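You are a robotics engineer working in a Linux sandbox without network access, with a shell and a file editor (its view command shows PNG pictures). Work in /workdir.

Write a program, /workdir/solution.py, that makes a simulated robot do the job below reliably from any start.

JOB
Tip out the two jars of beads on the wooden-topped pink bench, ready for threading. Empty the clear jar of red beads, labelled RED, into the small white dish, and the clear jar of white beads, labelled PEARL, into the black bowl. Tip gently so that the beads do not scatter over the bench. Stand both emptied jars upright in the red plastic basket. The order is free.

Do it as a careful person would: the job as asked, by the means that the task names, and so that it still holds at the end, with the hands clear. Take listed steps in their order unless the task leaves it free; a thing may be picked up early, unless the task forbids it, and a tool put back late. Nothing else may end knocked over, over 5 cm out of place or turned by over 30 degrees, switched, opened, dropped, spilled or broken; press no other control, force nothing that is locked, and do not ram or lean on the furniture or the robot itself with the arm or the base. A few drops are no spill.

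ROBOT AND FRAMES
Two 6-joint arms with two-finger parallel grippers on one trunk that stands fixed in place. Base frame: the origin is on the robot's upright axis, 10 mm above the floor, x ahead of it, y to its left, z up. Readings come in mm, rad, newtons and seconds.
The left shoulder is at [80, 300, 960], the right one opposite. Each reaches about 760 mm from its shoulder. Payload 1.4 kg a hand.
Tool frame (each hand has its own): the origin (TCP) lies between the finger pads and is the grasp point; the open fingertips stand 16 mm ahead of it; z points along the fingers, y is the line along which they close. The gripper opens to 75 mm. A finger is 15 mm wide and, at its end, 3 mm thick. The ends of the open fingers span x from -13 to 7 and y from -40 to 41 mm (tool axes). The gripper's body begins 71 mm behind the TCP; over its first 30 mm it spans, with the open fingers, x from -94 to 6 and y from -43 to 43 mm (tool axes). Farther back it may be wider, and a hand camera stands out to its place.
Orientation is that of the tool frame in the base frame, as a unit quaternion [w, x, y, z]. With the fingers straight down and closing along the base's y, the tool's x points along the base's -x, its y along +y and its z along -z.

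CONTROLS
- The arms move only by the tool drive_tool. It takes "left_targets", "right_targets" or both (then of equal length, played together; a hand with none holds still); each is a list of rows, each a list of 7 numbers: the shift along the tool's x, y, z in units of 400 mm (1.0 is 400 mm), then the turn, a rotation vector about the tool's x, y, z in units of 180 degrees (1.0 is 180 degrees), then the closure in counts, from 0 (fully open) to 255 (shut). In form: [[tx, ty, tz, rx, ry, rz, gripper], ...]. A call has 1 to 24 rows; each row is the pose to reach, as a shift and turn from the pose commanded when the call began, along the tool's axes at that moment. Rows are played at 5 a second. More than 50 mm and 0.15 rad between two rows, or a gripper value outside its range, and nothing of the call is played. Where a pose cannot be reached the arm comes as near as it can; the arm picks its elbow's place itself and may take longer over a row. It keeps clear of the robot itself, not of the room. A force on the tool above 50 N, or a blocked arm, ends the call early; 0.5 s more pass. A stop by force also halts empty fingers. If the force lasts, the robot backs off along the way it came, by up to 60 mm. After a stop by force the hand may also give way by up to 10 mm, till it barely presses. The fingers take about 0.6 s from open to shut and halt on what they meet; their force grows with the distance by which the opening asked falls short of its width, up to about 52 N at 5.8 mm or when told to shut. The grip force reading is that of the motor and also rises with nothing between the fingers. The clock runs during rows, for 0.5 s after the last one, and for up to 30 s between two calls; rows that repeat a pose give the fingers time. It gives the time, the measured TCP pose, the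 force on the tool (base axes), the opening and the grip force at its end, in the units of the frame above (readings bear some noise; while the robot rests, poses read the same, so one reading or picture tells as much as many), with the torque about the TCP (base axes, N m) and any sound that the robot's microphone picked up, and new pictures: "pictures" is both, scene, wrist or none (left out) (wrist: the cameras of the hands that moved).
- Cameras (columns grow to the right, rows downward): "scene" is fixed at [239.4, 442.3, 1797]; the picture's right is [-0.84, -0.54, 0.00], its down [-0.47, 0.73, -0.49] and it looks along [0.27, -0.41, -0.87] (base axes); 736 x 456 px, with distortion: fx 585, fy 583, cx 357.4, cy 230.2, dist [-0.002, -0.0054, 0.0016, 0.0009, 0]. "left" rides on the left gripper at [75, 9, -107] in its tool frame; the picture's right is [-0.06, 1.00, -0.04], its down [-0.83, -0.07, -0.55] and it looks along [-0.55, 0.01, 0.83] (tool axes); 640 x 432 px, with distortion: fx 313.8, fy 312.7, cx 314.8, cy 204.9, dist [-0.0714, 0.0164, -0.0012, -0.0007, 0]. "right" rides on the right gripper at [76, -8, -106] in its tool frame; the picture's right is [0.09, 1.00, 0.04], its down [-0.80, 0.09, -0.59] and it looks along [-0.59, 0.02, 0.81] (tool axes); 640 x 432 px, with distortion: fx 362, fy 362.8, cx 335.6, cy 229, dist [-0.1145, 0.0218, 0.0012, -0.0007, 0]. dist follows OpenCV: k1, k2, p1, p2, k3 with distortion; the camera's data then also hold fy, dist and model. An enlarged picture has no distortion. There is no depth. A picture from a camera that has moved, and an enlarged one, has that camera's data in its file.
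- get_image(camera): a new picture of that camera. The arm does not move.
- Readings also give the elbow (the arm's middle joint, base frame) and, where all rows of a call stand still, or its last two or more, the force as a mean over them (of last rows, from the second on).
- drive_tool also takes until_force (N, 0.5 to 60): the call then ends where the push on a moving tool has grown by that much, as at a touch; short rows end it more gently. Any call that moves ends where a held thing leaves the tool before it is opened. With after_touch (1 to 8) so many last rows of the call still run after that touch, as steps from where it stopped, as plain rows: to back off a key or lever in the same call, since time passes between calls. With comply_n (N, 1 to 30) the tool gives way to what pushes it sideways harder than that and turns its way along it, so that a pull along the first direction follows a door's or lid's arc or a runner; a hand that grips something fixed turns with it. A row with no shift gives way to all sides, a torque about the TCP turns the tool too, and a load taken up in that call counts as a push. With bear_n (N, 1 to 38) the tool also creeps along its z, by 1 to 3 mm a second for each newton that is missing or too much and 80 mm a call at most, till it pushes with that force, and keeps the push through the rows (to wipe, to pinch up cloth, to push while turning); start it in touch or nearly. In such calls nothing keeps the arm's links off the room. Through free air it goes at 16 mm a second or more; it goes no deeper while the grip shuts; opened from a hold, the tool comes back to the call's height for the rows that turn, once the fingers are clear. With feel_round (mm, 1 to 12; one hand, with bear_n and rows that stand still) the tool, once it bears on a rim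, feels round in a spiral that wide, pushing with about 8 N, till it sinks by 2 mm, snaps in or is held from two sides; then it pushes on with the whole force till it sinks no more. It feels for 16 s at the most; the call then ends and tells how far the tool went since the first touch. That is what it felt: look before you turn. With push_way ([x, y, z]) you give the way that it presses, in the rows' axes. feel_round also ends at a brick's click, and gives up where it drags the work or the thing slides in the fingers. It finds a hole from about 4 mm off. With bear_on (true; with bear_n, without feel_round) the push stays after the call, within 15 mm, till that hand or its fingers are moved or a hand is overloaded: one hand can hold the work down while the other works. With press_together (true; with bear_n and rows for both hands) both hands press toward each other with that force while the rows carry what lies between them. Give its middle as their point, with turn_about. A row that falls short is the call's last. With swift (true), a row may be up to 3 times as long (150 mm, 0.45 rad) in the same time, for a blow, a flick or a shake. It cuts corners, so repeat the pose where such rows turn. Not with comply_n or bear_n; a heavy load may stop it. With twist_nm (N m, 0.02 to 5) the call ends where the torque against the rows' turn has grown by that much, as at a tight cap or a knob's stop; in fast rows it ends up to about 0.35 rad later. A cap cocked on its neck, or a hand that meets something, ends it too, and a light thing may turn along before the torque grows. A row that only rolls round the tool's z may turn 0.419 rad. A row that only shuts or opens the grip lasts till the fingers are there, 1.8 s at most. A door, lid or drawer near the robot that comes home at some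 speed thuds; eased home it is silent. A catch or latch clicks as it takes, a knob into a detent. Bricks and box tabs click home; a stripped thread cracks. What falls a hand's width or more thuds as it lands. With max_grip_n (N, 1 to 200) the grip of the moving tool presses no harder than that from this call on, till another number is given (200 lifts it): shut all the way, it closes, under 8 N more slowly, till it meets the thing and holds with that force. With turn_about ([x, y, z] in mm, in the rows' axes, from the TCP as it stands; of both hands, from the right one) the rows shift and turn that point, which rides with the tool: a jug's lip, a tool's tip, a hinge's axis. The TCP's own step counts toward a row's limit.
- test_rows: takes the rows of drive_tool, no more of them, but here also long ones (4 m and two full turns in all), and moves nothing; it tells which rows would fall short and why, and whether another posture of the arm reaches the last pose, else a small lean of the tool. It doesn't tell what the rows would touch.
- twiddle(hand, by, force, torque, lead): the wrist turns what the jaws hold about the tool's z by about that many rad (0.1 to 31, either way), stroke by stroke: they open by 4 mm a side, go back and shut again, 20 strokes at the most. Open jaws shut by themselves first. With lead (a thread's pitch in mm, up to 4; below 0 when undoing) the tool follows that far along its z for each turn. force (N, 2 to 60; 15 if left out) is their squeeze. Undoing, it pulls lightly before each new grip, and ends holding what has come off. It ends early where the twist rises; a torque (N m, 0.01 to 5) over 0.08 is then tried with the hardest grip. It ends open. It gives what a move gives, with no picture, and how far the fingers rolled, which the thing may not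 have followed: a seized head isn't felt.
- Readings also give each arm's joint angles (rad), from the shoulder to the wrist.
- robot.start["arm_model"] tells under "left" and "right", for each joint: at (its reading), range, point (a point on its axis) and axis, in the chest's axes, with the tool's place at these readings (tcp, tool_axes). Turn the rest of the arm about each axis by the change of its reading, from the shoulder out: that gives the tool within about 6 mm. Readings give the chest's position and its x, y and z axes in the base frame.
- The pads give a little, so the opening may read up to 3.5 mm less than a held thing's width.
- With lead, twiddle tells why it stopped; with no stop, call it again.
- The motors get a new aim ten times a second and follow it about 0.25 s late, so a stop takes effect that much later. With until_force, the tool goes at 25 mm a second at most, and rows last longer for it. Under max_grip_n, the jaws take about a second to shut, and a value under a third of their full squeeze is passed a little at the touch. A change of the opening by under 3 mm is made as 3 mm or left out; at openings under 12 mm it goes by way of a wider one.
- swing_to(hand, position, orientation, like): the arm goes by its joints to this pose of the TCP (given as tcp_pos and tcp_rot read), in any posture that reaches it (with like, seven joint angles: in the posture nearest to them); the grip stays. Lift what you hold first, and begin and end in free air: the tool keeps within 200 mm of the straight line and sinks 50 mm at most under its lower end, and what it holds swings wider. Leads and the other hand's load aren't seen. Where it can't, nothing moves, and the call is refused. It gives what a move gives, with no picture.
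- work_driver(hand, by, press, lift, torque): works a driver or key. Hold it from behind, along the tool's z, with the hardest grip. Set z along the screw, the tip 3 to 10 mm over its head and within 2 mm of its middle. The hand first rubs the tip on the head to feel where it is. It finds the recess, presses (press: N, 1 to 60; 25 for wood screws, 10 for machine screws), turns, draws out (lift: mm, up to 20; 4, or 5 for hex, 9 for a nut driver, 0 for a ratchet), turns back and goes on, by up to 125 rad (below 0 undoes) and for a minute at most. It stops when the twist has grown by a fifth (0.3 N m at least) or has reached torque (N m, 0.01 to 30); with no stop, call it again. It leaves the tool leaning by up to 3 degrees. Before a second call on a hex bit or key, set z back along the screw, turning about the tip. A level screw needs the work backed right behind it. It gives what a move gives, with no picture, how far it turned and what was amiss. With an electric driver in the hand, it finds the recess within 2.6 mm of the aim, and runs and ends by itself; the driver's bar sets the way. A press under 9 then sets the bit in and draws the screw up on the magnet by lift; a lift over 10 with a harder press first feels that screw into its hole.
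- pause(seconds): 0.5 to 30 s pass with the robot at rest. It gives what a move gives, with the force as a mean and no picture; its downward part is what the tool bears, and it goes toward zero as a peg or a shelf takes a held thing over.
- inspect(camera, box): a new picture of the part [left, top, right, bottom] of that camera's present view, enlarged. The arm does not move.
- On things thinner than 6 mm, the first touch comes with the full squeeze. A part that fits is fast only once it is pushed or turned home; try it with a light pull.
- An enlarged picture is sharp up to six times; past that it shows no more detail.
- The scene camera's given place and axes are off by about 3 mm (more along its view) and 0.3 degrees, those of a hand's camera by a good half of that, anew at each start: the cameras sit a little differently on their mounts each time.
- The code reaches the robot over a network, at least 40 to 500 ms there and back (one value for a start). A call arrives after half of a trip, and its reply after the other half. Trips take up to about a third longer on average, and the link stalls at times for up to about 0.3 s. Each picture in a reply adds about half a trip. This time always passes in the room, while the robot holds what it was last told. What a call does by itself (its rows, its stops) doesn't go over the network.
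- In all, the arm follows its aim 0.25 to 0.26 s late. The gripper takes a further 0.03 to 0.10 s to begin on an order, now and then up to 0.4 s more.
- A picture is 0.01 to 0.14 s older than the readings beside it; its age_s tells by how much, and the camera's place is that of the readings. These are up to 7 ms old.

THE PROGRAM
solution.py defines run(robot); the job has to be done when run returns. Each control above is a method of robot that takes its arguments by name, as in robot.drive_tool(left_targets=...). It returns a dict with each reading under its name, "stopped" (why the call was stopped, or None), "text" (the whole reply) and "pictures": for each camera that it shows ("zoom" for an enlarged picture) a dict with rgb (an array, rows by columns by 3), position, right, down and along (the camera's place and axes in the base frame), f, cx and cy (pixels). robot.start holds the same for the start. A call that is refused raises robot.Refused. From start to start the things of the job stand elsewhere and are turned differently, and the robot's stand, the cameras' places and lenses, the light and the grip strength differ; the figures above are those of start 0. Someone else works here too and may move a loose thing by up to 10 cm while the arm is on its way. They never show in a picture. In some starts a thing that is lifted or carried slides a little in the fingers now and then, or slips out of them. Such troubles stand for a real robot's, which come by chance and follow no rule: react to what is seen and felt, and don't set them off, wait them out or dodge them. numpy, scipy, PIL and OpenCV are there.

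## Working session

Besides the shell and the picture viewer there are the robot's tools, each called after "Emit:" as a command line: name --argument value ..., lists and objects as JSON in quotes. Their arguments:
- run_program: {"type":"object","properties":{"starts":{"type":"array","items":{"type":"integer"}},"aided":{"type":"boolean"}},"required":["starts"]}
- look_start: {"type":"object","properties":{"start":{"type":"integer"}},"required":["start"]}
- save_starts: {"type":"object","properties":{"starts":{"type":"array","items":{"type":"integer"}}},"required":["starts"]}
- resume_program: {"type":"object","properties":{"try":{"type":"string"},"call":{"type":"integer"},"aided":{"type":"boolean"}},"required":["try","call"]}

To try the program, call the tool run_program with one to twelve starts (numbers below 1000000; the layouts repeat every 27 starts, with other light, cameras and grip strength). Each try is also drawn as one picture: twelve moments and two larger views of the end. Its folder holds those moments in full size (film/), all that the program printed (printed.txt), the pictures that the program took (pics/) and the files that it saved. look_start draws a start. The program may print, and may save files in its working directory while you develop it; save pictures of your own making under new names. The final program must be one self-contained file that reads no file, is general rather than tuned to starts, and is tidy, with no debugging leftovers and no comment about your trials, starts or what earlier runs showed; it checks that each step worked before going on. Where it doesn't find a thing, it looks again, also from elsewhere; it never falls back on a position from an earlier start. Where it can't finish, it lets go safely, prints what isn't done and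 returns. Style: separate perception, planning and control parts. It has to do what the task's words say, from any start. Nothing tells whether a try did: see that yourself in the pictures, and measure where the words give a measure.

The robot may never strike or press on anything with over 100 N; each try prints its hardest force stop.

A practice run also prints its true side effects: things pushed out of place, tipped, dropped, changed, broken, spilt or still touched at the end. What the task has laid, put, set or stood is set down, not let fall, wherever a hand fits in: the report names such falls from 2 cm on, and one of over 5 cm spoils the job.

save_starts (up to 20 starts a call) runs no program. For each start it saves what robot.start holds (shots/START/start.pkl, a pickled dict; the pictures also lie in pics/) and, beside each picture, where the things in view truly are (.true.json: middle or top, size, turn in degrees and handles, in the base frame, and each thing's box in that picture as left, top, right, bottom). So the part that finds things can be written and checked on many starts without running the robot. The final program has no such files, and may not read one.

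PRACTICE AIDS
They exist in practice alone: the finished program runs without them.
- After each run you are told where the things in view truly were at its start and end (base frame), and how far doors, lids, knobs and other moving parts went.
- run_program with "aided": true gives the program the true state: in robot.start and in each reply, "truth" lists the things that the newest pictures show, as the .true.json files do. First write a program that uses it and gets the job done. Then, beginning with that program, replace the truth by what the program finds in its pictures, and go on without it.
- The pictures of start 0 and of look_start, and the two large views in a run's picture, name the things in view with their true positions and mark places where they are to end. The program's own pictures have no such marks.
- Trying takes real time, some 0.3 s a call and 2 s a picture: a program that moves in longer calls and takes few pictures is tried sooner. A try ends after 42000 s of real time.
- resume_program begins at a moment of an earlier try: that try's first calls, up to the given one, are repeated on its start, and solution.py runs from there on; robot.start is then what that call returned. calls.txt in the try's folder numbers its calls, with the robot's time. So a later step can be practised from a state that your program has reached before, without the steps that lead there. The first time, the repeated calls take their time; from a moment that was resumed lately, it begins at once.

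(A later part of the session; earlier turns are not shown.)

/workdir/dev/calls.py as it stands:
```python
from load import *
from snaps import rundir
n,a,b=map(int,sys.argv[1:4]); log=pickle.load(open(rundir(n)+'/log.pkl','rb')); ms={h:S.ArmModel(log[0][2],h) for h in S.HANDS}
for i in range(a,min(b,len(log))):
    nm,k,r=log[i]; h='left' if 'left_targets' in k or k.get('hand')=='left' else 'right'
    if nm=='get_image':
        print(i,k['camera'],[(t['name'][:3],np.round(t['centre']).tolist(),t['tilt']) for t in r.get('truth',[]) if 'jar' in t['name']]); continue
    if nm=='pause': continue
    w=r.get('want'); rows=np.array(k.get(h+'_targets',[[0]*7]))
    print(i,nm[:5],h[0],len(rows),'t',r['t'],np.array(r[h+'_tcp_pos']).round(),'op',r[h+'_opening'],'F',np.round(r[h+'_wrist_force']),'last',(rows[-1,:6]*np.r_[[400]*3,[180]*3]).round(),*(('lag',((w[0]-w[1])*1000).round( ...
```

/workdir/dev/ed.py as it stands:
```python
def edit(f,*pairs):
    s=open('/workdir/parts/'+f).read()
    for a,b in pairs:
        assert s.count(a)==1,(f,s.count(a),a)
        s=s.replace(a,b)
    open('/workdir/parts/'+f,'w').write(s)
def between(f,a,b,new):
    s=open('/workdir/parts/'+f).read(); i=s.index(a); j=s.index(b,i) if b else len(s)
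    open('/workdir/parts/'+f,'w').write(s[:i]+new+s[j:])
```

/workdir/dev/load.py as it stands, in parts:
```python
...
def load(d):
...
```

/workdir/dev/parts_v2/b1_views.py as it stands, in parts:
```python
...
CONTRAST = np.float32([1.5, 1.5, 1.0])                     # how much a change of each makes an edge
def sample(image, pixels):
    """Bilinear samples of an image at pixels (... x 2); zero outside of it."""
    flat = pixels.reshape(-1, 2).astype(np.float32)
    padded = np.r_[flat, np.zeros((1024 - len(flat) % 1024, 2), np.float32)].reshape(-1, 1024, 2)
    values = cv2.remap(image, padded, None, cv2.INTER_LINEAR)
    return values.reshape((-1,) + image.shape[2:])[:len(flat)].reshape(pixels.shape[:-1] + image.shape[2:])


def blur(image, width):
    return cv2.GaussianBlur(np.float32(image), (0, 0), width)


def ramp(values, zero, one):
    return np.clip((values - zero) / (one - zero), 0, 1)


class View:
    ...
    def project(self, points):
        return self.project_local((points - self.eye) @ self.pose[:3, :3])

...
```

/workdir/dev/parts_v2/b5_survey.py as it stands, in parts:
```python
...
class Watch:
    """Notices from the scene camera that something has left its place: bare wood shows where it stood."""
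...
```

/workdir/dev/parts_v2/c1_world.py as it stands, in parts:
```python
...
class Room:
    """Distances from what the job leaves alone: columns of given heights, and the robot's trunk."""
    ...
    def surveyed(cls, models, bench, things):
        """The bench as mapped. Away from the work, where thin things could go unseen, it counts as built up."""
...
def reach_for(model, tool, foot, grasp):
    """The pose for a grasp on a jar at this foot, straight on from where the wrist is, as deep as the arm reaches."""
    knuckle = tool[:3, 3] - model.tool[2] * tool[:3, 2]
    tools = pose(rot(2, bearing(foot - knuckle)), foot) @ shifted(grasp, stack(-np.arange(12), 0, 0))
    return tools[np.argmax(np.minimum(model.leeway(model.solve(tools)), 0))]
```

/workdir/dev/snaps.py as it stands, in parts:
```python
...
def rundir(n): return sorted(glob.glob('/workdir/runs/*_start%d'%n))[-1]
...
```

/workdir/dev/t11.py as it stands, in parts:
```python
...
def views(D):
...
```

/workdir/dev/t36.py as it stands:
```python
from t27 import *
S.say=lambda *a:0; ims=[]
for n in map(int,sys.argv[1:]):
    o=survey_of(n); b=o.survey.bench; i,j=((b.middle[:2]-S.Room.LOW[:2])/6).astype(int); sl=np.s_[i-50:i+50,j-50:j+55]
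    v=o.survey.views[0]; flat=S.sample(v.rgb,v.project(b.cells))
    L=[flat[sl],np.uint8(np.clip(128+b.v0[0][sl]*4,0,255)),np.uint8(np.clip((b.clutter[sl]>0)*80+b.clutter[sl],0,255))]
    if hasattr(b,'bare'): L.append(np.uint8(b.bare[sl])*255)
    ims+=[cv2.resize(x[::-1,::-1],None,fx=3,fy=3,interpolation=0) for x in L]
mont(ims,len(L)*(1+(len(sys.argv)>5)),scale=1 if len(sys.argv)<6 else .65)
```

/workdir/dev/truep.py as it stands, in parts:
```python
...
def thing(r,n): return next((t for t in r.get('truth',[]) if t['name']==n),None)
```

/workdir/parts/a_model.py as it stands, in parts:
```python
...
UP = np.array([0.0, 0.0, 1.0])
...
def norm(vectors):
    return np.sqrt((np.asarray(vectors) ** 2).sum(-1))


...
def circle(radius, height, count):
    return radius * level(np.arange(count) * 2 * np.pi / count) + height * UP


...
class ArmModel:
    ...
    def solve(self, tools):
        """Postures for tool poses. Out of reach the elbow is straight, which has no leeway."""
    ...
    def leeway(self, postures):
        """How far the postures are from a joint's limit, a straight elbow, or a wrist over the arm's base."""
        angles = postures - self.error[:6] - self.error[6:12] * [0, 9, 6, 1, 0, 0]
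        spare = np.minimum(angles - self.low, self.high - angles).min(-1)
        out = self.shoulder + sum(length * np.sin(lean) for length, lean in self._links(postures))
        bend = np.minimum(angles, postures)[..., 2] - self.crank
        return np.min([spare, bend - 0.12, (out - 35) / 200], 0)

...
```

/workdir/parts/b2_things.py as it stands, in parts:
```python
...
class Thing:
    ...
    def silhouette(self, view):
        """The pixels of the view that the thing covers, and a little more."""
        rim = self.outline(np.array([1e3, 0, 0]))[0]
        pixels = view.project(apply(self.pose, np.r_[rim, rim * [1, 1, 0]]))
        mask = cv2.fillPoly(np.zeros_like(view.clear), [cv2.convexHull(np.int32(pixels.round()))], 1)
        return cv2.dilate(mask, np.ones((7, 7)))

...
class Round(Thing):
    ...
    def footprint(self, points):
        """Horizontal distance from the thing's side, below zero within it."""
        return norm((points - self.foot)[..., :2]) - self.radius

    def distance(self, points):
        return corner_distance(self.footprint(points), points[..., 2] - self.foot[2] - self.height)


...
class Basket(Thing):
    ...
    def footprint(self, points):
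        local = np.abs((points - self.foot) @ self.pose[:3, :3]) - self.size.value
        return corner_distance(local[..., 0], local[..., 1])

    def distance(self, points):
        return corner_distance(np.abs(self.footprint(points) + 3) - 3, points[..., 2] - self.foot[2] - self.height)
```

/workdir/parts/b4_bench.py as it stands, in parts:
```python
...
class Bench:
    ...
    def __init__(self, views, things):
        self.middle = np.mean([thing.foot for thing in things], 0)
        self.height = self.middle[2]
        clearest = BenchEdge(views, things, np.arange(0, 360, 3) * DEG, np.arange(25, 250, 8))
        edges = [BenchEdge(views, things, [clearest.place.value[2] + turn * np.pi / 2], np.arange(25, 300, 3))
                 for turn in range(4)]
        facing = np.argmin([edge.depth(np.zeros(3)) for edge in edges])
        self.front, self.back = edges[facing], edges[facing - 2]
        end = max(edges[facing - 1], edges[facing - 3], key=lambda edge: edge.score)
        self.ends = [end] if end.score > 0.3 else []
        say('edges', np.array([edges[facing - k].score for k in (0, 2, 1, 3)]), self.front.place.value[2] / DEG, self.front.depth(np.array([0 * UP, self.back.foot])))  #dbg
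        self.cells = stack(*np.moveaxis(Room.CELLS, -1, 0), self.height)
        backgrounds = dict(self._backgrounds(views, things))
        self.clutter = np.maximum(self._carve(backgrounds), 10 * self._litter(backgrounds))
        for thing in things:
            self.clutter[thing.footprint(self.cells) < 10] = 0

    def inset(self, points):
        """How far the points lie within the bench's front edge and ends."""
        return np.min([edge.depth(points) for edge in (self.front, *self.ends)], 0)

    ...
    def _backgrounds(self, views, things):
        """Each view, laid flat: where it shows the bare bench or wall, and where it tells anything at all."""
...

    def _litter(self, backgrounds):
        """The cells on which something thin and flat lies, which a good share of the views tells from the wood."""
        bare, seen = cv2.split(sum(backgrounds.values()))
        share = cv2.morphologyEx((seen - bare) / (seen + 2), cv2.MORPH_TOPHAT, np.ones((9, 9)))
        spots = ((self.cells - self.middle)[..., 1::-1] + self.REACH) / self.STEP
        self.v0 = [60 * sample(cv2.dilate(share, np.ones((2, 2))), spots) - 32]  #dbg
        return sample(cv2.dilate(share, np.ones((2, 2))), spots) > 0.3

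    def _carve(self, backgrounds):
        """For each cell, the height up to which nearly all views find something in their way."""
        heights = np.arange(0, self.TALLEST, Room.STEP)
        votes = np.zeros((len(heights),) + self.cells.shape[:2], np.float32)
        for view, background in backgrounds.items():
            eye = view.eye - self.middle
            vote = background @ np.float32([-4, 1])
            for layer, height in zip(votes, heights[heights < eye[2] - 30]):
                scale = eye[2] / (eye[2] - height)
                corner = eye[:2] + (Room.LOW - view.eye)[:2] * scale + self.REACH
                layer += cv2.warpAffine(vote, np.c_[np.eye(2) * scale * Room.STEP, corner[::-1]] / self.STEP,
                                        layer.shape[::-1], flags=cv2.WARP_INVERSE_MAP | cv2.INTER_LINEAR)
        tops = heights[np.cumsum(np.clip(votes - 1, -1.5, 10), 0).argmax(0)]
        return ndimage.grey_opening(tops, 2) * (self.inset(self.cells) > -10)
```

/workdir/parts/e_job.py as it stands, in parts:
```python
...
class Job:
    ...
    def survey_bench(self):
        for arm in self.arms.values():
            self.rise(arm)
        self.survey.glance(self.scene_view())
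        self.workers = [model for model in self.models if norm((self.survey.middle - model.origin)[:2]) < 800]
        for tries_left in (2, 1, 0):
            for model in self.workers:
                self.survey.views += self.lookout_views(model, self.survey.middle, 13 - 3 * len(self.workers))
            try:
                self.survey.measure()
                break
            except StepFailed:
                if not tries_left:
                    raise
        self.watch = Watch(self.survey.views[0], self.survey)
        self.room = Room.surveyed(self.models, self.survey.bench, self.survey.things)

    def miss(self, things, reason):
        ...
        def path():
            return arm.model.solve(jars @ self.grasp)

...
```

View /workdir/dev/v.png

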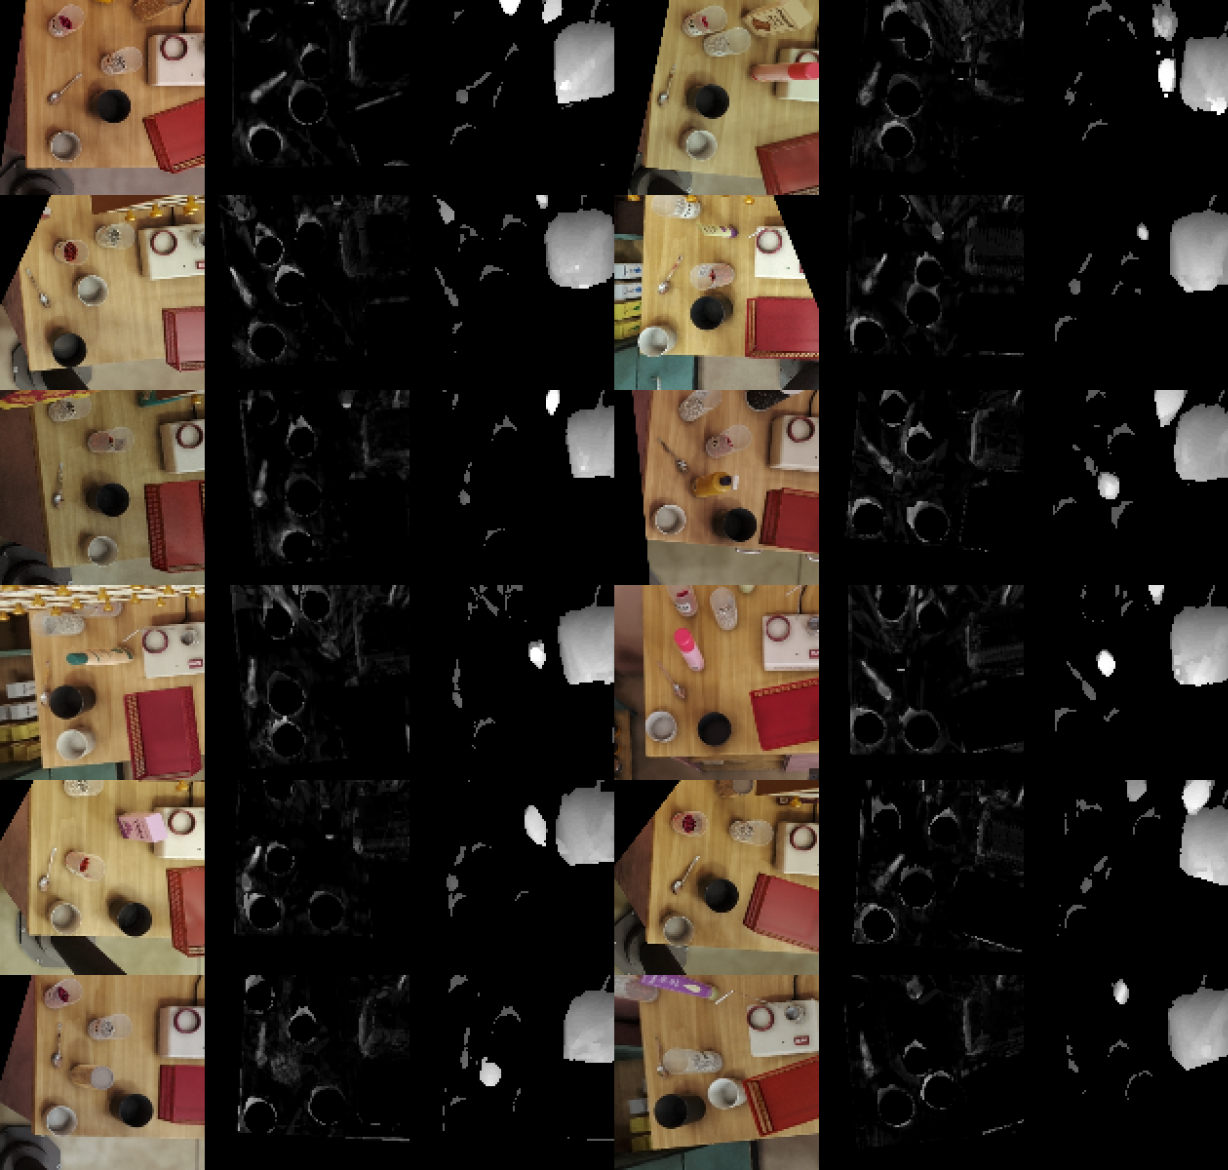

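```bash
cd /workdir/dev && cat > /tmp/p.py <<'E'
import sys; sys.path.insert(0,'/workdir/dev')
from ed import *
between('b4_bench.py','    def _litter(','    def _carve(self','''    def _litter(self, views, things):
        """The cells on which something thin and flat lies: most views show sharp edges there."""
        sharp, seen = 0, 1.5
        for view in views:
            pixels = view.project(self.cells + 3 * UP)
            clear = sample(view.clear * (1 - np.max([thing.silhouette(view) for thing in things], 0)), pixels) > 0.99
            detail = cv2.dilate(norm((view.tint - blur(view.tint, 2)) * CONTRAST), np.ones((3, 3)))
            usual = np.median(sample(detail, pixels)[clear]) if clear.any() else 1
            sharp += clear * ramp(sample(detail, pixels), 0.035, 0.07)
            seen += clear
        self.v0 = [64 * sharp / seen - 32]  #dbg
        return (sharp / seen > 0.5) & (self.inset(self.cells) > 10)

''')
edit('b4_bench.py',('''        backgrounds = dict(self._backgrounds(views, things))
        self.clutter = np.maximum(self._carve(backgrounds), 10 * self._litter(backgrounds))
''','''        self.clutter = np.maximum(self._carve(self._backgrounds(views, things)), 10 * self._litter(views, things))
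'''),('backgrounds.items()','backgrounds'),('''            usual = np.median(sample(detail, pixels)[clear]) if clear.any() else 1
''',''))
E
python3 /tmp/p.py; python3 t36.py 115 110 114 117 120 129 109 111 112 116 118 119
```

```text
(no output)
```

View /workdir/dev/v.png

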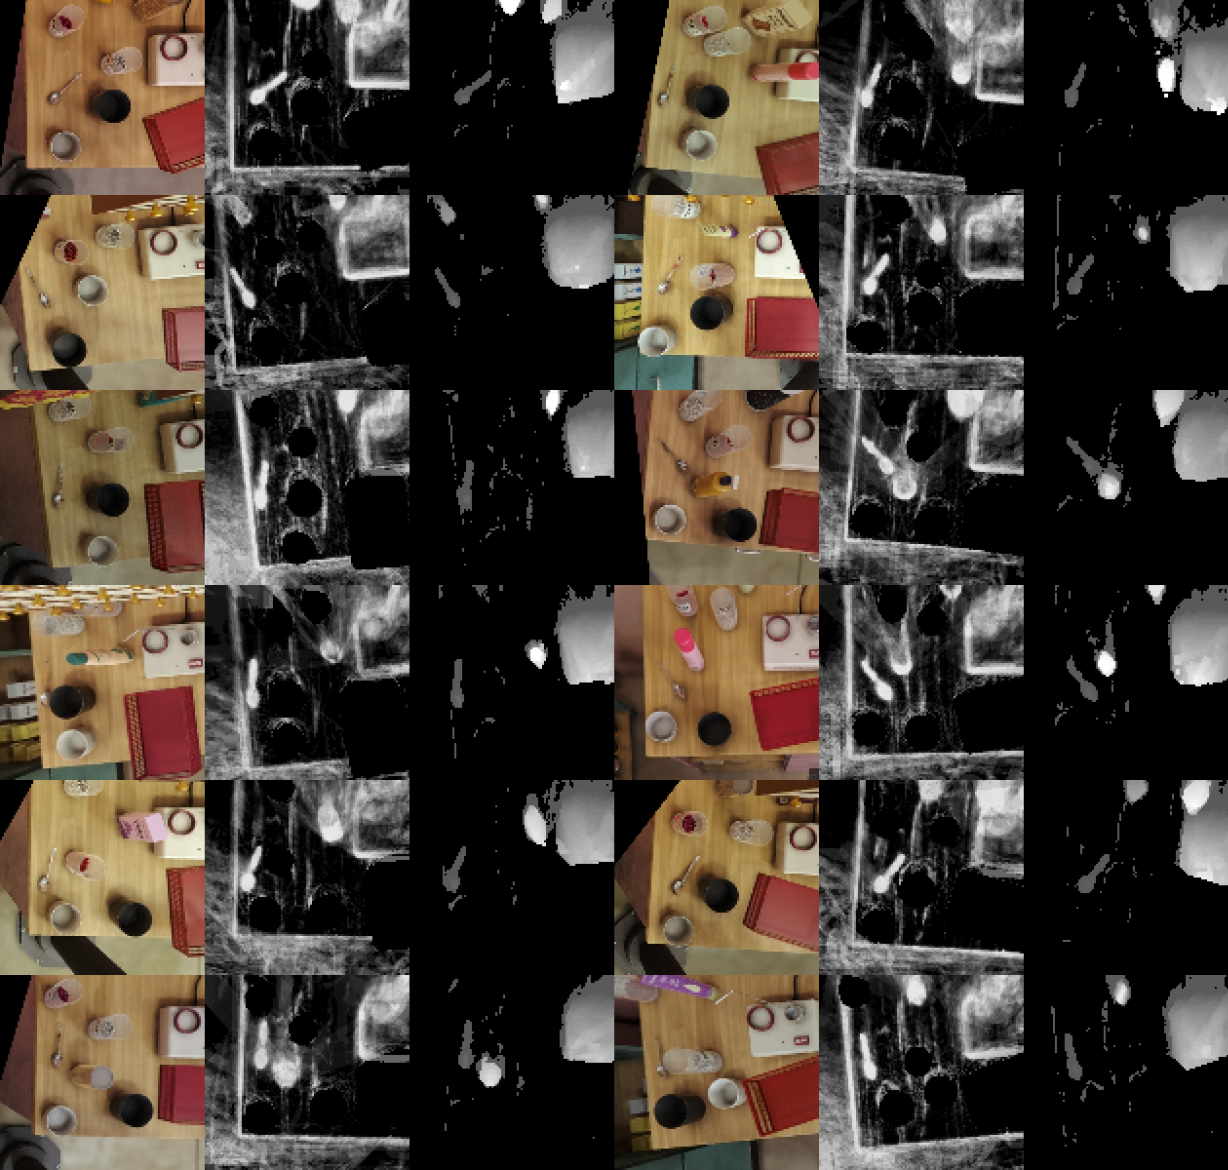

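```bash
cd /workdir/dev && cat > /tmp/p.py <<'E'
import sys; sys.path.insert(0,'/workdir/dev')
from ed import *
edit('b4_bench.py',('0.035, 0.07','0.05, 0.11'),('return (sharp / seen > 0.5) & (self.inset(self.cells) > 10)','return ndimage.binary_opening((sharp / seen > 0.5) & (self.inset(self.cells) > 10), np.ones((2, 2)))'))
E
python3 /tmp/p.py; python3 - <<'E'
s=open('t36.py').read()
s=s.replace("    L=[flat[sl],np.uint8(np.clip(128+b.v0[0][sl]*4,0,255)),","""    room=S.Room.surveyed(list(o.models.values()),b,o.survey.things); T=o.truth
    g=np.mean([np.r_[T[TN[t.name]]['centre'][:2],T[TN[t.name]]['foot_top_z'][0]]-t.foot for t in o.survey.things],0)
    own={t['name']:t for r in pickle.load(open(rundir(n)+'/log.pkl','rb')) for t in r[2].get('truth') or []}
    for nm,t in own.items():
        if 'size' in t and 'centre' in t and nm not in TN.values() and 'foot_top_z' in t and abs(t['foot_top_z'][0]-b.height)<12 and min(x.footprint(np.array(t['centre'])) for x in o.survey.things)<150 and 'spoon' not in nm:
            top=np.r_[t['centre'][:2],t['foot_top_z'][1]]-g; print(n,nm,np.round(t['size']),'top out by %.0f'%room.distance(top),'ring',room.distance(top+S.circle(max(t['size'][:2])/2,-15,8)).round())
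    L=[flat[sl],""").replace("len(L)*(1+(len(sys.argv)>5))","6")
open('t36.py','w').write(s)
E
python3 t36.py 115 110 114 117 120 129 109 111 112 116 118 119 | grep -v -e winder -e 'lace roll'
```

```text
115 cleanser box [ 59.  35. 172.] top out by -3 ring [-3. -3. -3. -3. -3. -3. -3. -3.]
110 talc tin [ 48.  48. 170.] top out by -3 ring [-3. -3.  3. -3. -3. -3. -3. -3.]
110 hair dye box [ 76.  42. 139.] top out by -3 ring [-3. -3.  3.  9. -3. -3. -3. -3.]
114 attar decanter [ 45.  45. 120.] top out by -3 ring [-3. -3. -3. -3. -3. -3. -3. -3.]
114 face wash tube [ 43.  29. 152.] top out by -3 ring [-3. -3. -3. -3. -3. -3. -3. -3.]
117 face wash tube [ 43.  29. 152.] top out by 17 ring [19. 17. 19. 16.  7.  5. 12. 18.]
129 lotion pump bottle [ 61.  61. 159.] top out by 3 ring [19. 15. 21.  9.  9. 10. 10. 17.]
109 shampoo bottle [ 66.  37. 195.] top out by -3 ring [15. 14. 15. 18.  9. 14. 15. 14.]
111 talc tin [ 48.  48. 170.] top out by -3 ring [-3. -3. -3.  3. -3. -3. -3.  3.]
111 hair spray can [ 48.  48. 144.] top out by -3 ring [-3. -3. -3.  3. -3. -3. -3. -3.]
112 perfume box [ 70.  42. 125.] top out by -3 ring [-3. -3.  5.  3. -3. -3.  3.  3.]
116 bangle set [63. 63. 92.] top out by -3 ring [-3. -3. -3.  3. -3.  3. -3. -3.]
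116 perfume box [ 63.  45. 148.] top out by -3 ring [-3. -3. -3. -3. -3. -3. -3. -3.]
118 bangle set [ 67.  67. 110.] top out by -3 ring [-3. -3.  3.  3.  3.  3.  3. -3.]
```

View /workdir/dev/v.png

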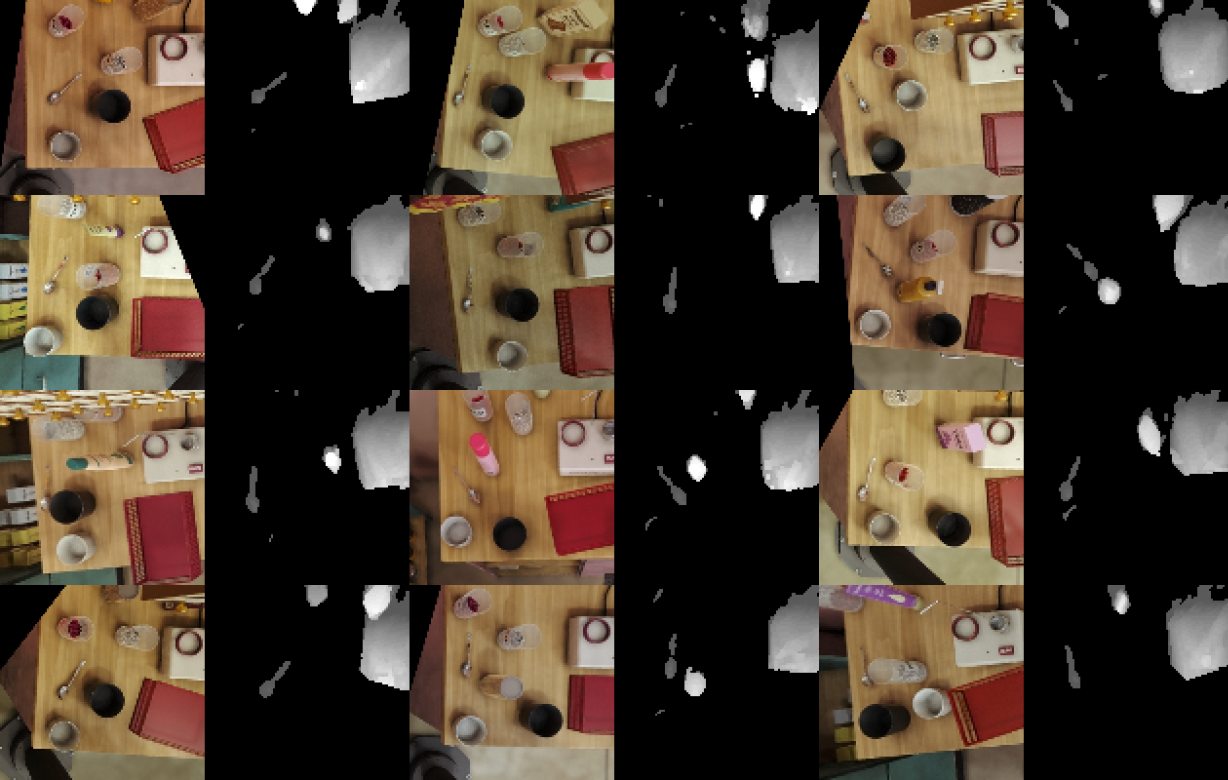

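```bash
cd /workdir/dev && cat > /tmp/p.py <<'E'
import sys; sys.path.insert(0,'/workdir/dev')
from ed import *
edit('b4_bench.py',('''        self.v0 = [64 * sharp / seen - 32]  #dbg
''',''),
('''        return ndimage.grey_opening(tops, 2) *''','''        tops += 18 * ramp(tops, 80, 140)  # the slender tips of tall things hardly show
        return ndimage.grey_opening(tops, 2) *'''))
edit('e_job.py',('''        self.watch = Watch(self.survey.views[0], self.survey)
''','''        self.watch = Watch(self.survey.views[0], self.survey)
        self.survey.views.clear()
'''))
edit('c1_world.py',('np.minimum(model.leeway(model.solve(tools)), 0))]','np.minimum(model.leeway(model.solve(tools)), 0.02))]'))
E
python3 /tmp/p.py; cd ..; ./build.sh; cat > dev/brief.sh <<'E'
#!/bin/bash
# brief.sh RUNNO : steps and failures of each start
for d in /workdir/runs/$1_*; do echo "== ${d##*start} $(grep -h END $d/dbg.txt)"; grep -e STEP -e FAILED -e Error -e ' tilt' $d/dbg.txt | cut -c6-90 | sed -e 's/  */ /g' -e 's/STEP //' -e 's/ jar / /' -e 's/\[\]//' -e 's/\(tilt ...\).*/\1/' -e 's/ @.*//' | tr '\n' '|'; echo; done
E
chmod +x dev/brief.sh
```

```text
1941 solution.py
```

Emit:
run_program --starts '[140,150,157,159,161,154]' --aided true

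```text
start 140: the program ran to its end; ended at 75 s after 38 calls; force stops 0; side effects: loose beads is still touched; picture: runs/012_start140/film.png
truly, at the start (base frame, mm): red bead jar middle [263.0, -865.0, 892.0], turned 72.0 degrees; bead dish middle [447.0, -515.0, 862.0], turned 103.0 degrees; narrow red basket top [21.0, -605.0, 846.0], turned -88.0 degrees; pearl bead jar middle [366.0, -929.0, 892.0], turned 147.0 degrees; tint bowl middle [331.0, -704.0, 870.0], turned 112.0 degrees; talc tin middle [262.0, -535.0, 903.0], turned -99.0 degrees; bead spoon middle [449.0, -737.0, 849.0], turned 118.0 degrees
truly, at the end (base frame, mm): red bead jar middle [259.0, -850.0, 919.0], turned 71.0 degrees; bead dish middle [447.0, -515.0, 862.0], turned 103.0 degrees; pearl bead jar middle [366.0, -929.0, 892.0], turned 147.0 degrees; tint bowl middle [331.0, -704.0, 870.0], turned 112.0 degrees; thread spool winder middle [54.0, -815.0, 943.0], turned -176.0 degrees; bead spoon middle [449.0, -737.0, 849.0], turned 118.0 degrees; spool winder spindle middle [6.0, -849.0, 903.0], turned to -0.0 degrees (shut 0.0, open 360.0); white sequins drawer middle [255.0, -990.0, 1189.0], slid to 0.0 (shut 0.0, open 115.0); spool winder switch middle [-4.0, -774.0, 894.0], slid to -0.0 (shut 0.0, open 2.0); orange sequins drawer middle [366.0, -982.0, 1189.0], slid to 0.0 (shut 0.0, open 115.0); black sequins drawer middle [143.0, -998.0, 1189.0], slid to -0.0 (shut 0.0, open 115.0); thread spool winder cord middle [20.0, -1007.0, 862.0]; talc tin middle [262.0, -535.0, 903.0], turned -99.0 degrees; purple sequins drawer middle [255.0, -990.0, 1267.0], slid to 0.0 (shut 0.0, open 115.0); thread spool winder plug middle [-7.0, -1083.0, 967.0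], turned -176.0 degrees; rose sequins drawer middle [366.0, -982.0, 1267.0], slid to 0.0 (shut 0.0, open 115.0)
truly, parts that move: spool winder switch slides from 0 (shut) to 2 (open) mm: -0 at the start, -0 to -0 on the way, -0 at the end; spool winder spindle turns from 0 (shut) to 360 (open) degrees: -0 at the start, -0 to -0 on the way, -0 at the end; white sequins drawer slides from 0 (shut) to 115 (open) mm: 0 at the start, 0 to 0 on the way, 0 at the end; black sequins drawer slides from 0 (shut) to 115 (open) mm: -0 at the start, -0 to -0 on the way, -0 at the end; purple sequins drawer slides from 0 (shut) to 115 (open) mm: 0 at the start, 0 to 0 on the way, 0 at the end; orange sequins drawer slides from 0 (shut) to 115 (open) mm: 0 at the start, 0 to 0 on the way, 0 at the end; blue sequins drawer slides from 0 (shut) to 115 (open) mm: -0 at the start, -0 to -0 on the way, -0 at the end; rose sequins drawer slides from 0 (shut) to 115 (open) mm: 0 at the start, 0 to 0 on the way, 0 at the end
CRASH in look_at_hold
    say('  seat', (grasp_numbers(grasp) - grasp_numbers(self.grasp)) / [DEG, 1, 1], round(match, 2), self.arm.opening)  #dbg
                  ~~~~~~~~~~~~~~~~~~~~~~~~~~~~~~~~~~~~~~~~~~~~~~~~~~~^~~~~~~~~~~~~
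ValueError: operands could not be broadcast together with shapes (4,) (3,)

start 150: the program ran to its end; ended at 84 s after 41 calls; force stops 0; side effects: loose beads is still touched; picture: runs/012_start150/film.png
truly, at the start (base frame, mm): red bead jar middle [342.0, 923.0, 890.0], turned 176.0 degrees; bead dish middle [89.0, 621.0, 861.0], turned -139.0 degrees; narrow red basket top [378.0, 416.0, 844.0], turned 36.0 degrees; pearl bead jar middle [407.0, 782.0, 890.0], turned 154.0 degrees; tint bowl middle [281.0, 654.0, 868.0], turned 47.0 degrees; plastic basket middle [378.0, 416.0, 871.0], turned 36.0 degrees; lace roll middle [553.0, 191.0, 855.0], turned -118.0 degrees; spool winder switch middle [534.0, 482.0, 892.0], slid to -0.0 (shut 0.0, open 2.0); empty spool middle [594.0, 73.0, 868.0], turned -165.0 degrees; thread spool winder middle [528.0, 553.0, 942.0], turned -46.0 degrees; empty spool middle [648.0, 72.0, 868.0], turned -136.0 degrees; lace bench second upper drawer middle [545.0, 282.0, 574.0], slid to 0.0 (shut 0.0, open 340.0); spool winder spindle middle [584.0, 537.0, 901.0], turned to -0.0 degrees (shut 0.0, open 360.0); lace meter zero key middle [723.0, 197.0, 902.0], slid to -0.0 (shut 0.0, open 2.0); card core middle [689.0, 15.0, 868.0], turned -136.0 degrees; thread cone middle [759.0, -43.0, 895.0], turned -136.0 degrees
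truly, at the end (base frame, mm): red bead jar middle [336.0, 909.0, 922.0], turned 176.0 degrees; bead dish middle [89.0, 621.0, 861.0], turned -139.0 degrees; narrow red basket top [378.0, 416.0, 844.0], turned 36.0 degrees; pearl bead jar middle [407.0, 782.0, 890.0], turned 154.0 degrees; tint bowl middle [281.0, 654.0, 868.0], turned 47.0 degrees; attar decanter middle [202.0, 817.0, 900.0], turned -119.0 degrees; bead spoon middle [222.0, 744.0, 847.0], turned -153.0 degrees; orange sequins drawer middle [457.0, 900.0, 1187.0], slid to 0.0 (shut 0.0, open 115.0); white sequins drawer middle [535.0, 819.0, 1187.0], slid to 0.0 (shut 0.0, open 115.0); rose sequins drawer middle [457.0, 900.0, 1265.0], slid to 0.0 (shut 0.0, open 115.0); purple sequins drawer middle [535.0, 819.0, 1265.0], slid to 0.0 (shut 0.0, open 115.0); black sequins drawer middle [612.0, 738.0, 1187.0], slid to 0.0 (shut 0.0, open 115.0); gold beads drawer middle [457.0, 900.0, 1343.0], slid to 0.0 (shut 0.0, open 115.0); thread spool winder middle [528.0, 553.0, 942.0], turned -46.0 degrees; silver beads drawer middle [535.0, 819.0, 1343.0], slid to 0.0 (shut 0.0, open 115.0); blue sequins drawer middle [612.0, 738.0, 1265.0], slid to -0.0 (shut 0.0, open 115.0)
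truly, parts that move: spool winder switch slides from 0 (shut) to 2 (open) mm: -0 at the start, -0 to -0 on the way, -0 at the end; lace bench second upper drawer slides from 0 (shut) to 340 (open) mm: 0 at the start, 0 to 0 on the way, 0 at the end; spool winder spindle turns from 0 (shut) to 360 (open) degrees: -0 at the start, -0 to -0 on the way, -0 at the end; lace meter zero key slides from 0 (shut) to 2 (open) mm: -0 at the start, -0 to -0 on the way, -0 at the end; black sequins drawer slides from 0 (shut) to 115 (open) mm: 0 at the start, 0 to 0 on the way, 0 at the end; white sequins drawer slides from 0 (shut) to 115 (open) mm: 0 at the start, 0 to 0 on the way, 0 at the end; blue sequins drawer slides from 0 (shut) to 115 (open) mm: -0 at the start, -0 to -0 on the way, -0 at the end; gold sequins drawer slides from 0 (shut) to 115 (open) mm: 0 at the start, 0 to 0 on the way, 0 at the end
CRASH in look_at_hold
    say('  seat', (grasp_numbers(grasp) - grasp_numbers(self.grasp)) / [DEG, 1, 1], round(match, 2), self.arm.opening)  #dbg
                  ~~~~~~~~~~~~~~~~~~~~~~~~~~~~~~~~~~~~~~~~~~~~~~~~~~~^~~~~~~~~~~~~
ValueError: operands could not be broadcast together with shapes (4,) (3,)

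start 157: the program ran to its end; ended at 76 s after 38 calls; force stops 0; side effects: loose beads is still touched; picture: runs/012_start157/film.png
truly, at the start (base frame, mm): red bead jar middle [663.0, 733.0, 891.0], turned -174.0 degrees; bead dish middle [369.0, 476.0, 861.0], turned -71.0 degrees; pearl bead jar middle [523.0, 568.0, 891.0], turned -144.0 degrees; tint bowl middle [492.0, 374.0, 868.0], turned 174.0 degrees; plastic basket middle [590.0, 177.0, 871.0], turned -129.0 degrees; bead spoon middle [449.0, 602.0, 848.0], turned -148.0 degrees; bangle set middle [685.0, 507.0, 894.0], turned -69.0 degrees; spool winder switch middle [791.0, 263.0, 893.0], slid to -0.0 (shut 0.0, open 2.0); thread spool winder middle [791.0, 334.0, 942.0], turned -51.0 degrees; spool winder spindle middle [846.0, 314.0, 901.0], turned to -0.0 degrees (shut 0.0, open 360.0)
truly, at the end (base frame, mm): red bead jar middle [663.0, 733.0, 891.0], turned -174.0 degrees; bead dish middle [369.0, 476.0, 861.0], turned -71.0 degrees; narrow red basket top [590.0, 177.0, 845.0], turned -129.0 degrees; pearl bead jar middle [510.0, 575.0, 925.0], turned -145.0 degrees; tint bowl middle [492.0, 374.0, 868.0], turned 174.0 degrees; bead spoon middle [449.0, 602.0, 848.0], turned -148.0 degrees; bangle set middle [685.0, 507.0, 894.0], turned -69.0 degrees; orange sequins drawer middle [746.0, 685.0, 1187.0], slid to 0.0 (shut 0.0, open 115.0); thread spool winder middle [791.0, 334.0, 942.0], turned -51.0 degrees; white sequins drawer middle [817.0, 599.0, 1187.0], slid to 0.0 (shut 0.0, open 115.0); plastic basket middle [590.0, 177.0, 871.0], turned -129.0 degrees; rose sequins drawer middle [746.0, 685.0, 1265.0], slid to 0.0 (shut 0.0, open 115.0);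 spool winder switch middle [791.0, 263.0, 893.0], slid to -0.0 (shut 0.0, open 2.0); spool winder spindle middle [846.0, 314.0, 901.0], turned to -0.0 degrees (shut 0.0, open 360.0); purple sequins drawer middle [817.0, 599.0, 1265.0], slid to 0.0 (shut 0.0, open 115.0)
truly, parts that move: spool winder switch slides from 0 (shut) to 2 (open) mm: -0 at the start, -0 to -0 on the way, -0 at the end; spool winder spindle turns from 0 (shut) to 360 (open) degrees: -0 at the start, -0 to -0 on the way, -0 at the end; orange sequins drawer slides from 0 (shut) to 115 (open) mm: 0 at the start, 0 to 0 on the way, 0 at the end; rose sequins drawer slides from 0 (shut) to 115 (open) mm: 0 at the start, 0 to 0 on the way, 0 at the end; white sequins drawer slides from 0 (shut) to 115 (open) mm: 0 at the start, 0 to 0 on the way, 0 at the end; black sequins drawer slides from 0 (shut) to 115 (open) mm: 0 at the start, 0 to 0 on the way, 0 at the end; purple sequins drawer slides from 0 (shut) to 115 (open) mm: 0 at the start, 0 to 0 on the way, 0 at the end; gold beads drawer slides from 0 (shut) to 115 (open) mm: 0 at the start, 0 to 0 on the way, 0 at the end
CRASH in look_at_hold
    say('  seat', (grasp_numbers(grasp) - grasp_numbers(self.grasp)) / [DEG, 1, 1], round(match, 2), self.arm.opening)  #dbg
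                  ~~~~~~~~~~~~~~~~~~~~~~~~~~~~~~~~~~~~~~~~~~~~~~~~~~~^~~~~~~~~~~~~
ValueError: operands could not be broadcast together with shapes (4,) (3,)

start 159: the program ran to its end; ended at 105 s after 51 calls; force stops 0; side effects: loose beads is still touched; picture: runs/012_start159/film.png
truly, at the start (base frame, mm): red bead jar middle [773.0, 5.0, 904.0], turned 134.0 degrees; bead dish middle [429.0, 148.0, 874.0], turned 170.0 degrees; narrow red basket top [427.0, -297.0, 858.0], turned -179.0 degrees; pearl bead jar middle [724.0, -128.0, 904.0], turned -111.0 degrees; tint bowl middle [467.0, -11.0, 882.0], turned 49.0 degrees; plastic basket middle [427.0, -297.0, 884.0], turned -179.0 degrees; spool winder switch middle [583.0, -334.0, 906.0], slid to -0.0 (shut 0.0, open 2.0); lace roll middle [377.0, -523.0, 868.0], turned 167.0 degrees; thread spool winder middle [633.0, -284.0, 955.0], turned -96.0 degrees; bead spoon middle [620.0, 136.0, 861.0], turned 169.0 degrees; spool winder spindle middle [658.0, -337.0, 915.0], turned to -0.0 degrees (shut 0.0, open 360.0); lace bench second upper drawer middle [439.0, -473.0, 588.0], slid to 0.0 (shut 0.0, open 340.0); perfume box middle [625.0, 14.0, 917.0], turned 91.0 degrees; lace meter zero key middle [490.0, -664.0, 916.0], slid to -0.0 (shut 0.0, open 2.0); thread spool winder cord middle [817.0, -350.0, 874.0]
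truly, at the end (base frame, mm): red bead jar middle [773.0, 5.0, 904.0], turned 134.0 degrees; bead dish middle [429.0, 148.0, 874.0], turned 170.0 degrees; narrow red basket top [427.0, -297.0, 858.0], turned -179.0 degrees; pearl bead jar middle [712.0, -126.0, 937.0], turned -111.0 degrees; tint bowl middle [467.0, -11.0, 882.0], turned 49.0 degrees; perfume box middle [625.0, 14.0, 917.0], turned 91.0 degrees; thread spool winder middle [633.0, -284.0, 955.0], turned -96.0 degrees; spool winder spindle middle [658.0, -337.0, 915.0], turned to -0.0 degrees (shut 0.0, open 360.0); spool winder switch middle [583.0, -334.0, 906.0], slid to -0.0 (shut 0.0, open 2.0); white sequins drawer middle [839.0, -115.0, 1201.0], slid to 0.0 (shut 0.0, open 115.0); thread spool winder cord middle [817.0, -350.0, 874.0]; black sequins drawer middle [828.0, -227.0, 1201.0], slid to 0.0 (shut 0.0, open 115.0); orange sequins drawer middle [850.0, -4.0, 1201.0], slid to 0.0 (shut 0.0, open 115.0); bead spoon middle [620.0, 136.0, 861.0], turned 169.0 degrees; thread spool winder plug middle [887.0, -389.0, 979.0], turned -96.0 degrees; gold sequins drawer middle [817.0, -338.0, 1201.0], slid to 0.0 (shut 0.0, open 115.0)
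truly, parts that move: spool winder switch slides from 0 (shut) to 2 (open) mm: -0 at the start, -0 to -0 on the way, -0 at the end; spool winder spindle turns from 0 (shut) to 360 (open) degrees: -0 at the start, -0 to -0 on the way, -0 at the end; lace bench second upper drawer slides from 0 (shut) to 340 (open) mm: 0 at the start, 0 to 0 on the way, 0 at the end; lace meter zero key slides from 0 (shut) to 2 (open) mm: -0 at the start, -0 to -0 on the way, -0 at the end; white sequins drawer slides from 0 (shut) to 115 (open) mm: 0 at the start, 0 to 0 on the way, 0 at the end; black sequins drawer slides from 0 (shut) to 115 (open) mm: 0 at the start, 0 to 0 on the way, 0 at the end; orange sequins drawer slides from 0 (shut) to 115 (open) mm: 0 at the start, 0 to 0 on the way, 0 at the end; purple sequins drawer slides from 0 (shut) to 115 (open) mm: 0 at the start, 0 to 0 on the way, 0 at the end
CRASH in look_at_hold
    say('  seat', (grasp_numbers(grasp) - grasp_numbers(self.grasp)) / [DEG, 1, 1], round(match, 2), self.arm.opening)  #dbg
                  ~~~~~~~~~~~~~~~~~~~~~~~~~~~~~~~~~~~~~~~~~~~~~~~~~~~^~~~~~~~~~~~~
ValueError: operands could not be broadcast together with shapes (4,) (3,)

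start 161: the program ran to its end; ended at 111 s after 53 calls; force stops 0; side effects: loose beads is still touched; picture: runs/012_start161/film.png
truly, at the start (base frame, mm): red bead jar middle [811.0, 186.0, 897.0], turned 167.0 degrees; bead dish middle [426.0, 226.0, 867.0], turned 75.0 degrees; narrow red basket top [441.0, -139.0, 851.0], turned -1.0 degrees; pearl bead jar middle [605.0, 25.0, 897.0], turned 100.0 degrees; tint bowl middle [426.0, 98.0, 874.0], turned 15.0 degrees; lace roll middle [452.0, -439.0, 861.0], turned -150.0 degrees; plastic basket middle [441.0, -139.0, 877.0], turned -1.0 degrees; empty spool middle [402.0, -574.0, 876.0], turned 178.0 degrees; bead spoon middle [594.0, 186.0, 854.0], turned 124.0 degrees; spool winder switch middle [613.0, -257.0, 899.0], slid to -0.0 (shut 0.0, open 2.0); empty spool middle [400.0, -624.0, 876.0], turned 178.0 degrees; lace bench second upper drawer middle [478.0, -404.0, 581.0], slid to 0.0 (shut 0.0, open 340.0); thread spool winder middle [660.0, -203.0, 948.0], turned -92.0 degrees; lace meter zero key middle [541.0, -591.0, 909.0], slid to -0.0 (shut 0.0, open 2.0); spool winder spindle middle [688.0, -254.0, 907.0], turned to -0.0 degrees (shut 0.0, open 360.0); card core middle [387.0, -694.0, 876.0], turned 178.0 degrees
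truly, at the end (base frame, mm): red bead jar middle [811.0, 186.0, 897.0], turned 167.0 degrees; bead dish middle [426.0, 226.0, 867.0], turned 75.0 degrees; narrow red basket top [441.0, -139.0, 851.0], turned -1.0 degrees; pearl bead jar middle [598.0, 35.0, 929.0], turned 100.0 degrees; tint bowl middle [426.0, 98.0, 874.0], turned 15.0 degrees; bead spoon middle [594.0, 186.0, 854.0], turned 124.0 degrees; plastic basket middle [441.0, -139.0, 877.0], turned -1.0 degrees; thread spool winder middle [660.0, -203.0, 948.0], turned -92.0 degrees; spool winder switch middle [613.0, -257.0, 899.0], slid to -0.0 (shut 0.0, open 2.0); spool winder spindle middle [688.0, -254.0, 907.0], turned to -0.0 degrees (shut 0.0, open 360.0); white sequins drawer middle [855.0, -22.0, 1193.0], slid to 0.0 (shut 0.0, open 115.0); orange sequins drawer middle [859.0, 90.0, 1193.0], slid to 0.0 (shut 0.0, open 115.0); lace roll middle [452.0, -439.0, 861.0], turned -150.0 degrees; black sequins drawer middle [851.0, -134.0, 1193.0], slid to 0.0 (shut 0.0, open 115.0); thread spool winder cord middle [847.0, -258.0, 867.0]; empty spool middle [402.0, -574.0, 876.0], turned 178.0 degrees
truly, parts that move: spool winder switch slides from 0 (shut) to 2 (open) mm: -0 at the start, -0 to -0 on the way, -0 at the end; lace bench second upper drawer slides from 0 (shut) to 340 (open) mm: 0 at the start, 0 to 0 on the way, 0 at the end; lace meter zero key slides from 0 (shut) to 2 (open) mm: -0 at the start, -0 to -0 on the way, -0 at the end; spool winder spindle turns from 0 (shut) to 360 (open) degrees: -0 at the start, -0 to -0 on the way, -0 at the end; white sequins drawer slides from 0 (shut) to 115 (open) mm: 0 at the start, 0 to 0 on the way, 0 at the end; maroon sequins drawer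 slides from 0 (shut) to 115 (open) mm: 0 at the start, 0 to 0 on the way, 0 at the end; green sequins drawer slides from 0 (shut) to 115 (open) mm: 0 at the start, 0 to 0 on the way, 0 at the end; gold sequins drawer slides from 0 (shut) to 115 (open) mm: 0 at the start, 0 to 0 on the way, 0 at the end
CRASH in look_at_hold
    say('  seat', (grasp_numbers(grasp) - grasp_numbers(self.grasp)) / [DEG, 1, 1], round(match, 2), self.arm.opening)  #dbg
                  ~~~~~~~~~~~~~~~~~~~~~~~~~~~~~~~~~~~~~~~~~~~~~~~~~~~^~~~~~~~~~~~~
ValueError: operands could not be broadcast together with shapes (4,) (3,)

start 154: the program ran to its end; ended at 118 s after 55 calls; force stops 0; side effects: loose beads is still touched; picture: runs/012_start154/film.png
truly, at the start (base frame, mm): red bead jar middle [817.0, 305.0, 903.0], turned -51.0 degrees; bead dish middle [422.0, 288.0, 873.0], turned 103.0 degrees; narrow red basket top [459.0, -113.0, 857.0], turned -2.0 degrees; pearl bead jar middle [681.0, 35.0, 903.0], turned 74.0 degrees; tint bowl middle [431.0, 122.0, 880.0], turned 71.0 degrees; lace roll middle [443.0, -361.0, 868.0], turned -147.0 degrees; plastic basket middle [459.0, -113.0, 883.0], turned -2.0 degrees; empty spool middle [482.0, -483.0, 882.0], turned 170.0 degrees; bead spoon middle [602.0, 309.0, 859.0], turned 175.0 degrees; empty spool middle [442.0, -558.0, 882.0], turned -179.0 degrees; spool winder switch middle [633.0, -179.0, 905.0], slid to -0.0 (shut 0.0, open 2.0); lace meter zero key middle [581.0, -517.0, 915.0], slid to -0.0 (shut 0.0, open 2.0); lace bench second upper drawer middle [507.0, -334.0, 587.0], slid to 0.0 (shut 0.0, open 340.0); thread spool winder middle [677.0, -122.0, 954.0], turned -89.0 degrees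; spool winder spindle middle [708.0, -172.0, 913.0], turned to -0.0 degrees (shut 0.0, open 360.0)
truly, at the end (base frame, mm): red bead jar middle [801.0, 310.0, 929.0], turned -50.0 degrees; bead dish middle [422.0, 288.0, 873.0], turned 103.0 degrees; narrow red basket top [459.0, -113.0, 857.0], turned -2.0 degrees; pearl bead jar middle [681.0, 35.0, 903.0], turned 74.0 degrees; tint bowl middle [431.0, 122.0, 880.0], turned 71.0 degrees; talc tin middle [803.0, 120.0, 938.0], turned 176.0 degrees; bead spoon middle [602.0, 309.0, 859.0], turned 175.0 degrees; orange sequins drawer middle [858.0, 182.0, 1199.0], slid to 0.0 (shut 0.0, open 115.0); lace roll middle [443.0, -361.0, 868.0], turned -147.0 degrees; rose sequins drawer middle [858.0, 182.0, 1277.0], slid to 0.0 (shut 0.0, open 115.0); white sequins drawer middle [860.0, 70.0, 1199.0], slid to 0.0 (shut 0.0, open 115.0); shampoo bottle middle [817.0, -37.0, 951.0], turned 46.0 degrees; plastic basket middle [459.0, -113.0, 883.0], turned -2.0 degrees; empty spool middle [482.0, -483.0, 882.0], turned 170.0 degrees; purple sequins drawer middle [860.0, 70.0, 1277.0], slid to 0.0 (shut 0.0, open 115.0); empty spool middle [442.0, -558.0, 882.0], turned -179.0 degrees
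truly, parts that move: spool winder switch slides from 0 (shut) to 2 (open) mm: -0 at the start, -0 to -0 on the way, -0 at the end; lace meter zero key slides from 0 (shut) to 2 (open) mm: -0 at the start, -0 to -0 on the way, -0 at the end; lace bench second upper drawer slides from 0 (shut) to 340 (open) mm: 0 at the start, 0 to 0 on the way, 0 at the end; spool winder spindle turns from 0 (shut) to 360 (open) degrees: -0 at the start, -0 to -0 on the way, -0 at the end; orange sequins drawer slides from 0 (shut) to 115 (open) mm: 0 at the start, 0 to 0 on the way, 0 at the end; white sequins drawer slides from 0 (shut) to 115 (open) mm: 0 at the start, 0 to 0 on the way, 0 at the end; rose sequins drawer slides from 0 (shut) to 115 (open) mm: 0 at the start, 0 to 0 on the way, 0 at the end; gold beads drawer slides from 0 (shut) to 115 (open) mm: 0 at the start, 0 to 0 on the way, 0 at the end
CRASH in look_at_hold
    say('  seat', (grasp_numbers(grasp) - grasp_numbers(self.grasp)) / [DEG, 1, 1], round(match, 2), self.arm.opening)  #dbg
                  ~~~~~~~~~~~~~~~~~~~~~~~~~~~~~~~~~~~~~~~~~~~~~~~~~~~^~~~~~~~~~~~~
ValueError: operands could not be broadcast together with shapes (4,) (3,)
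```

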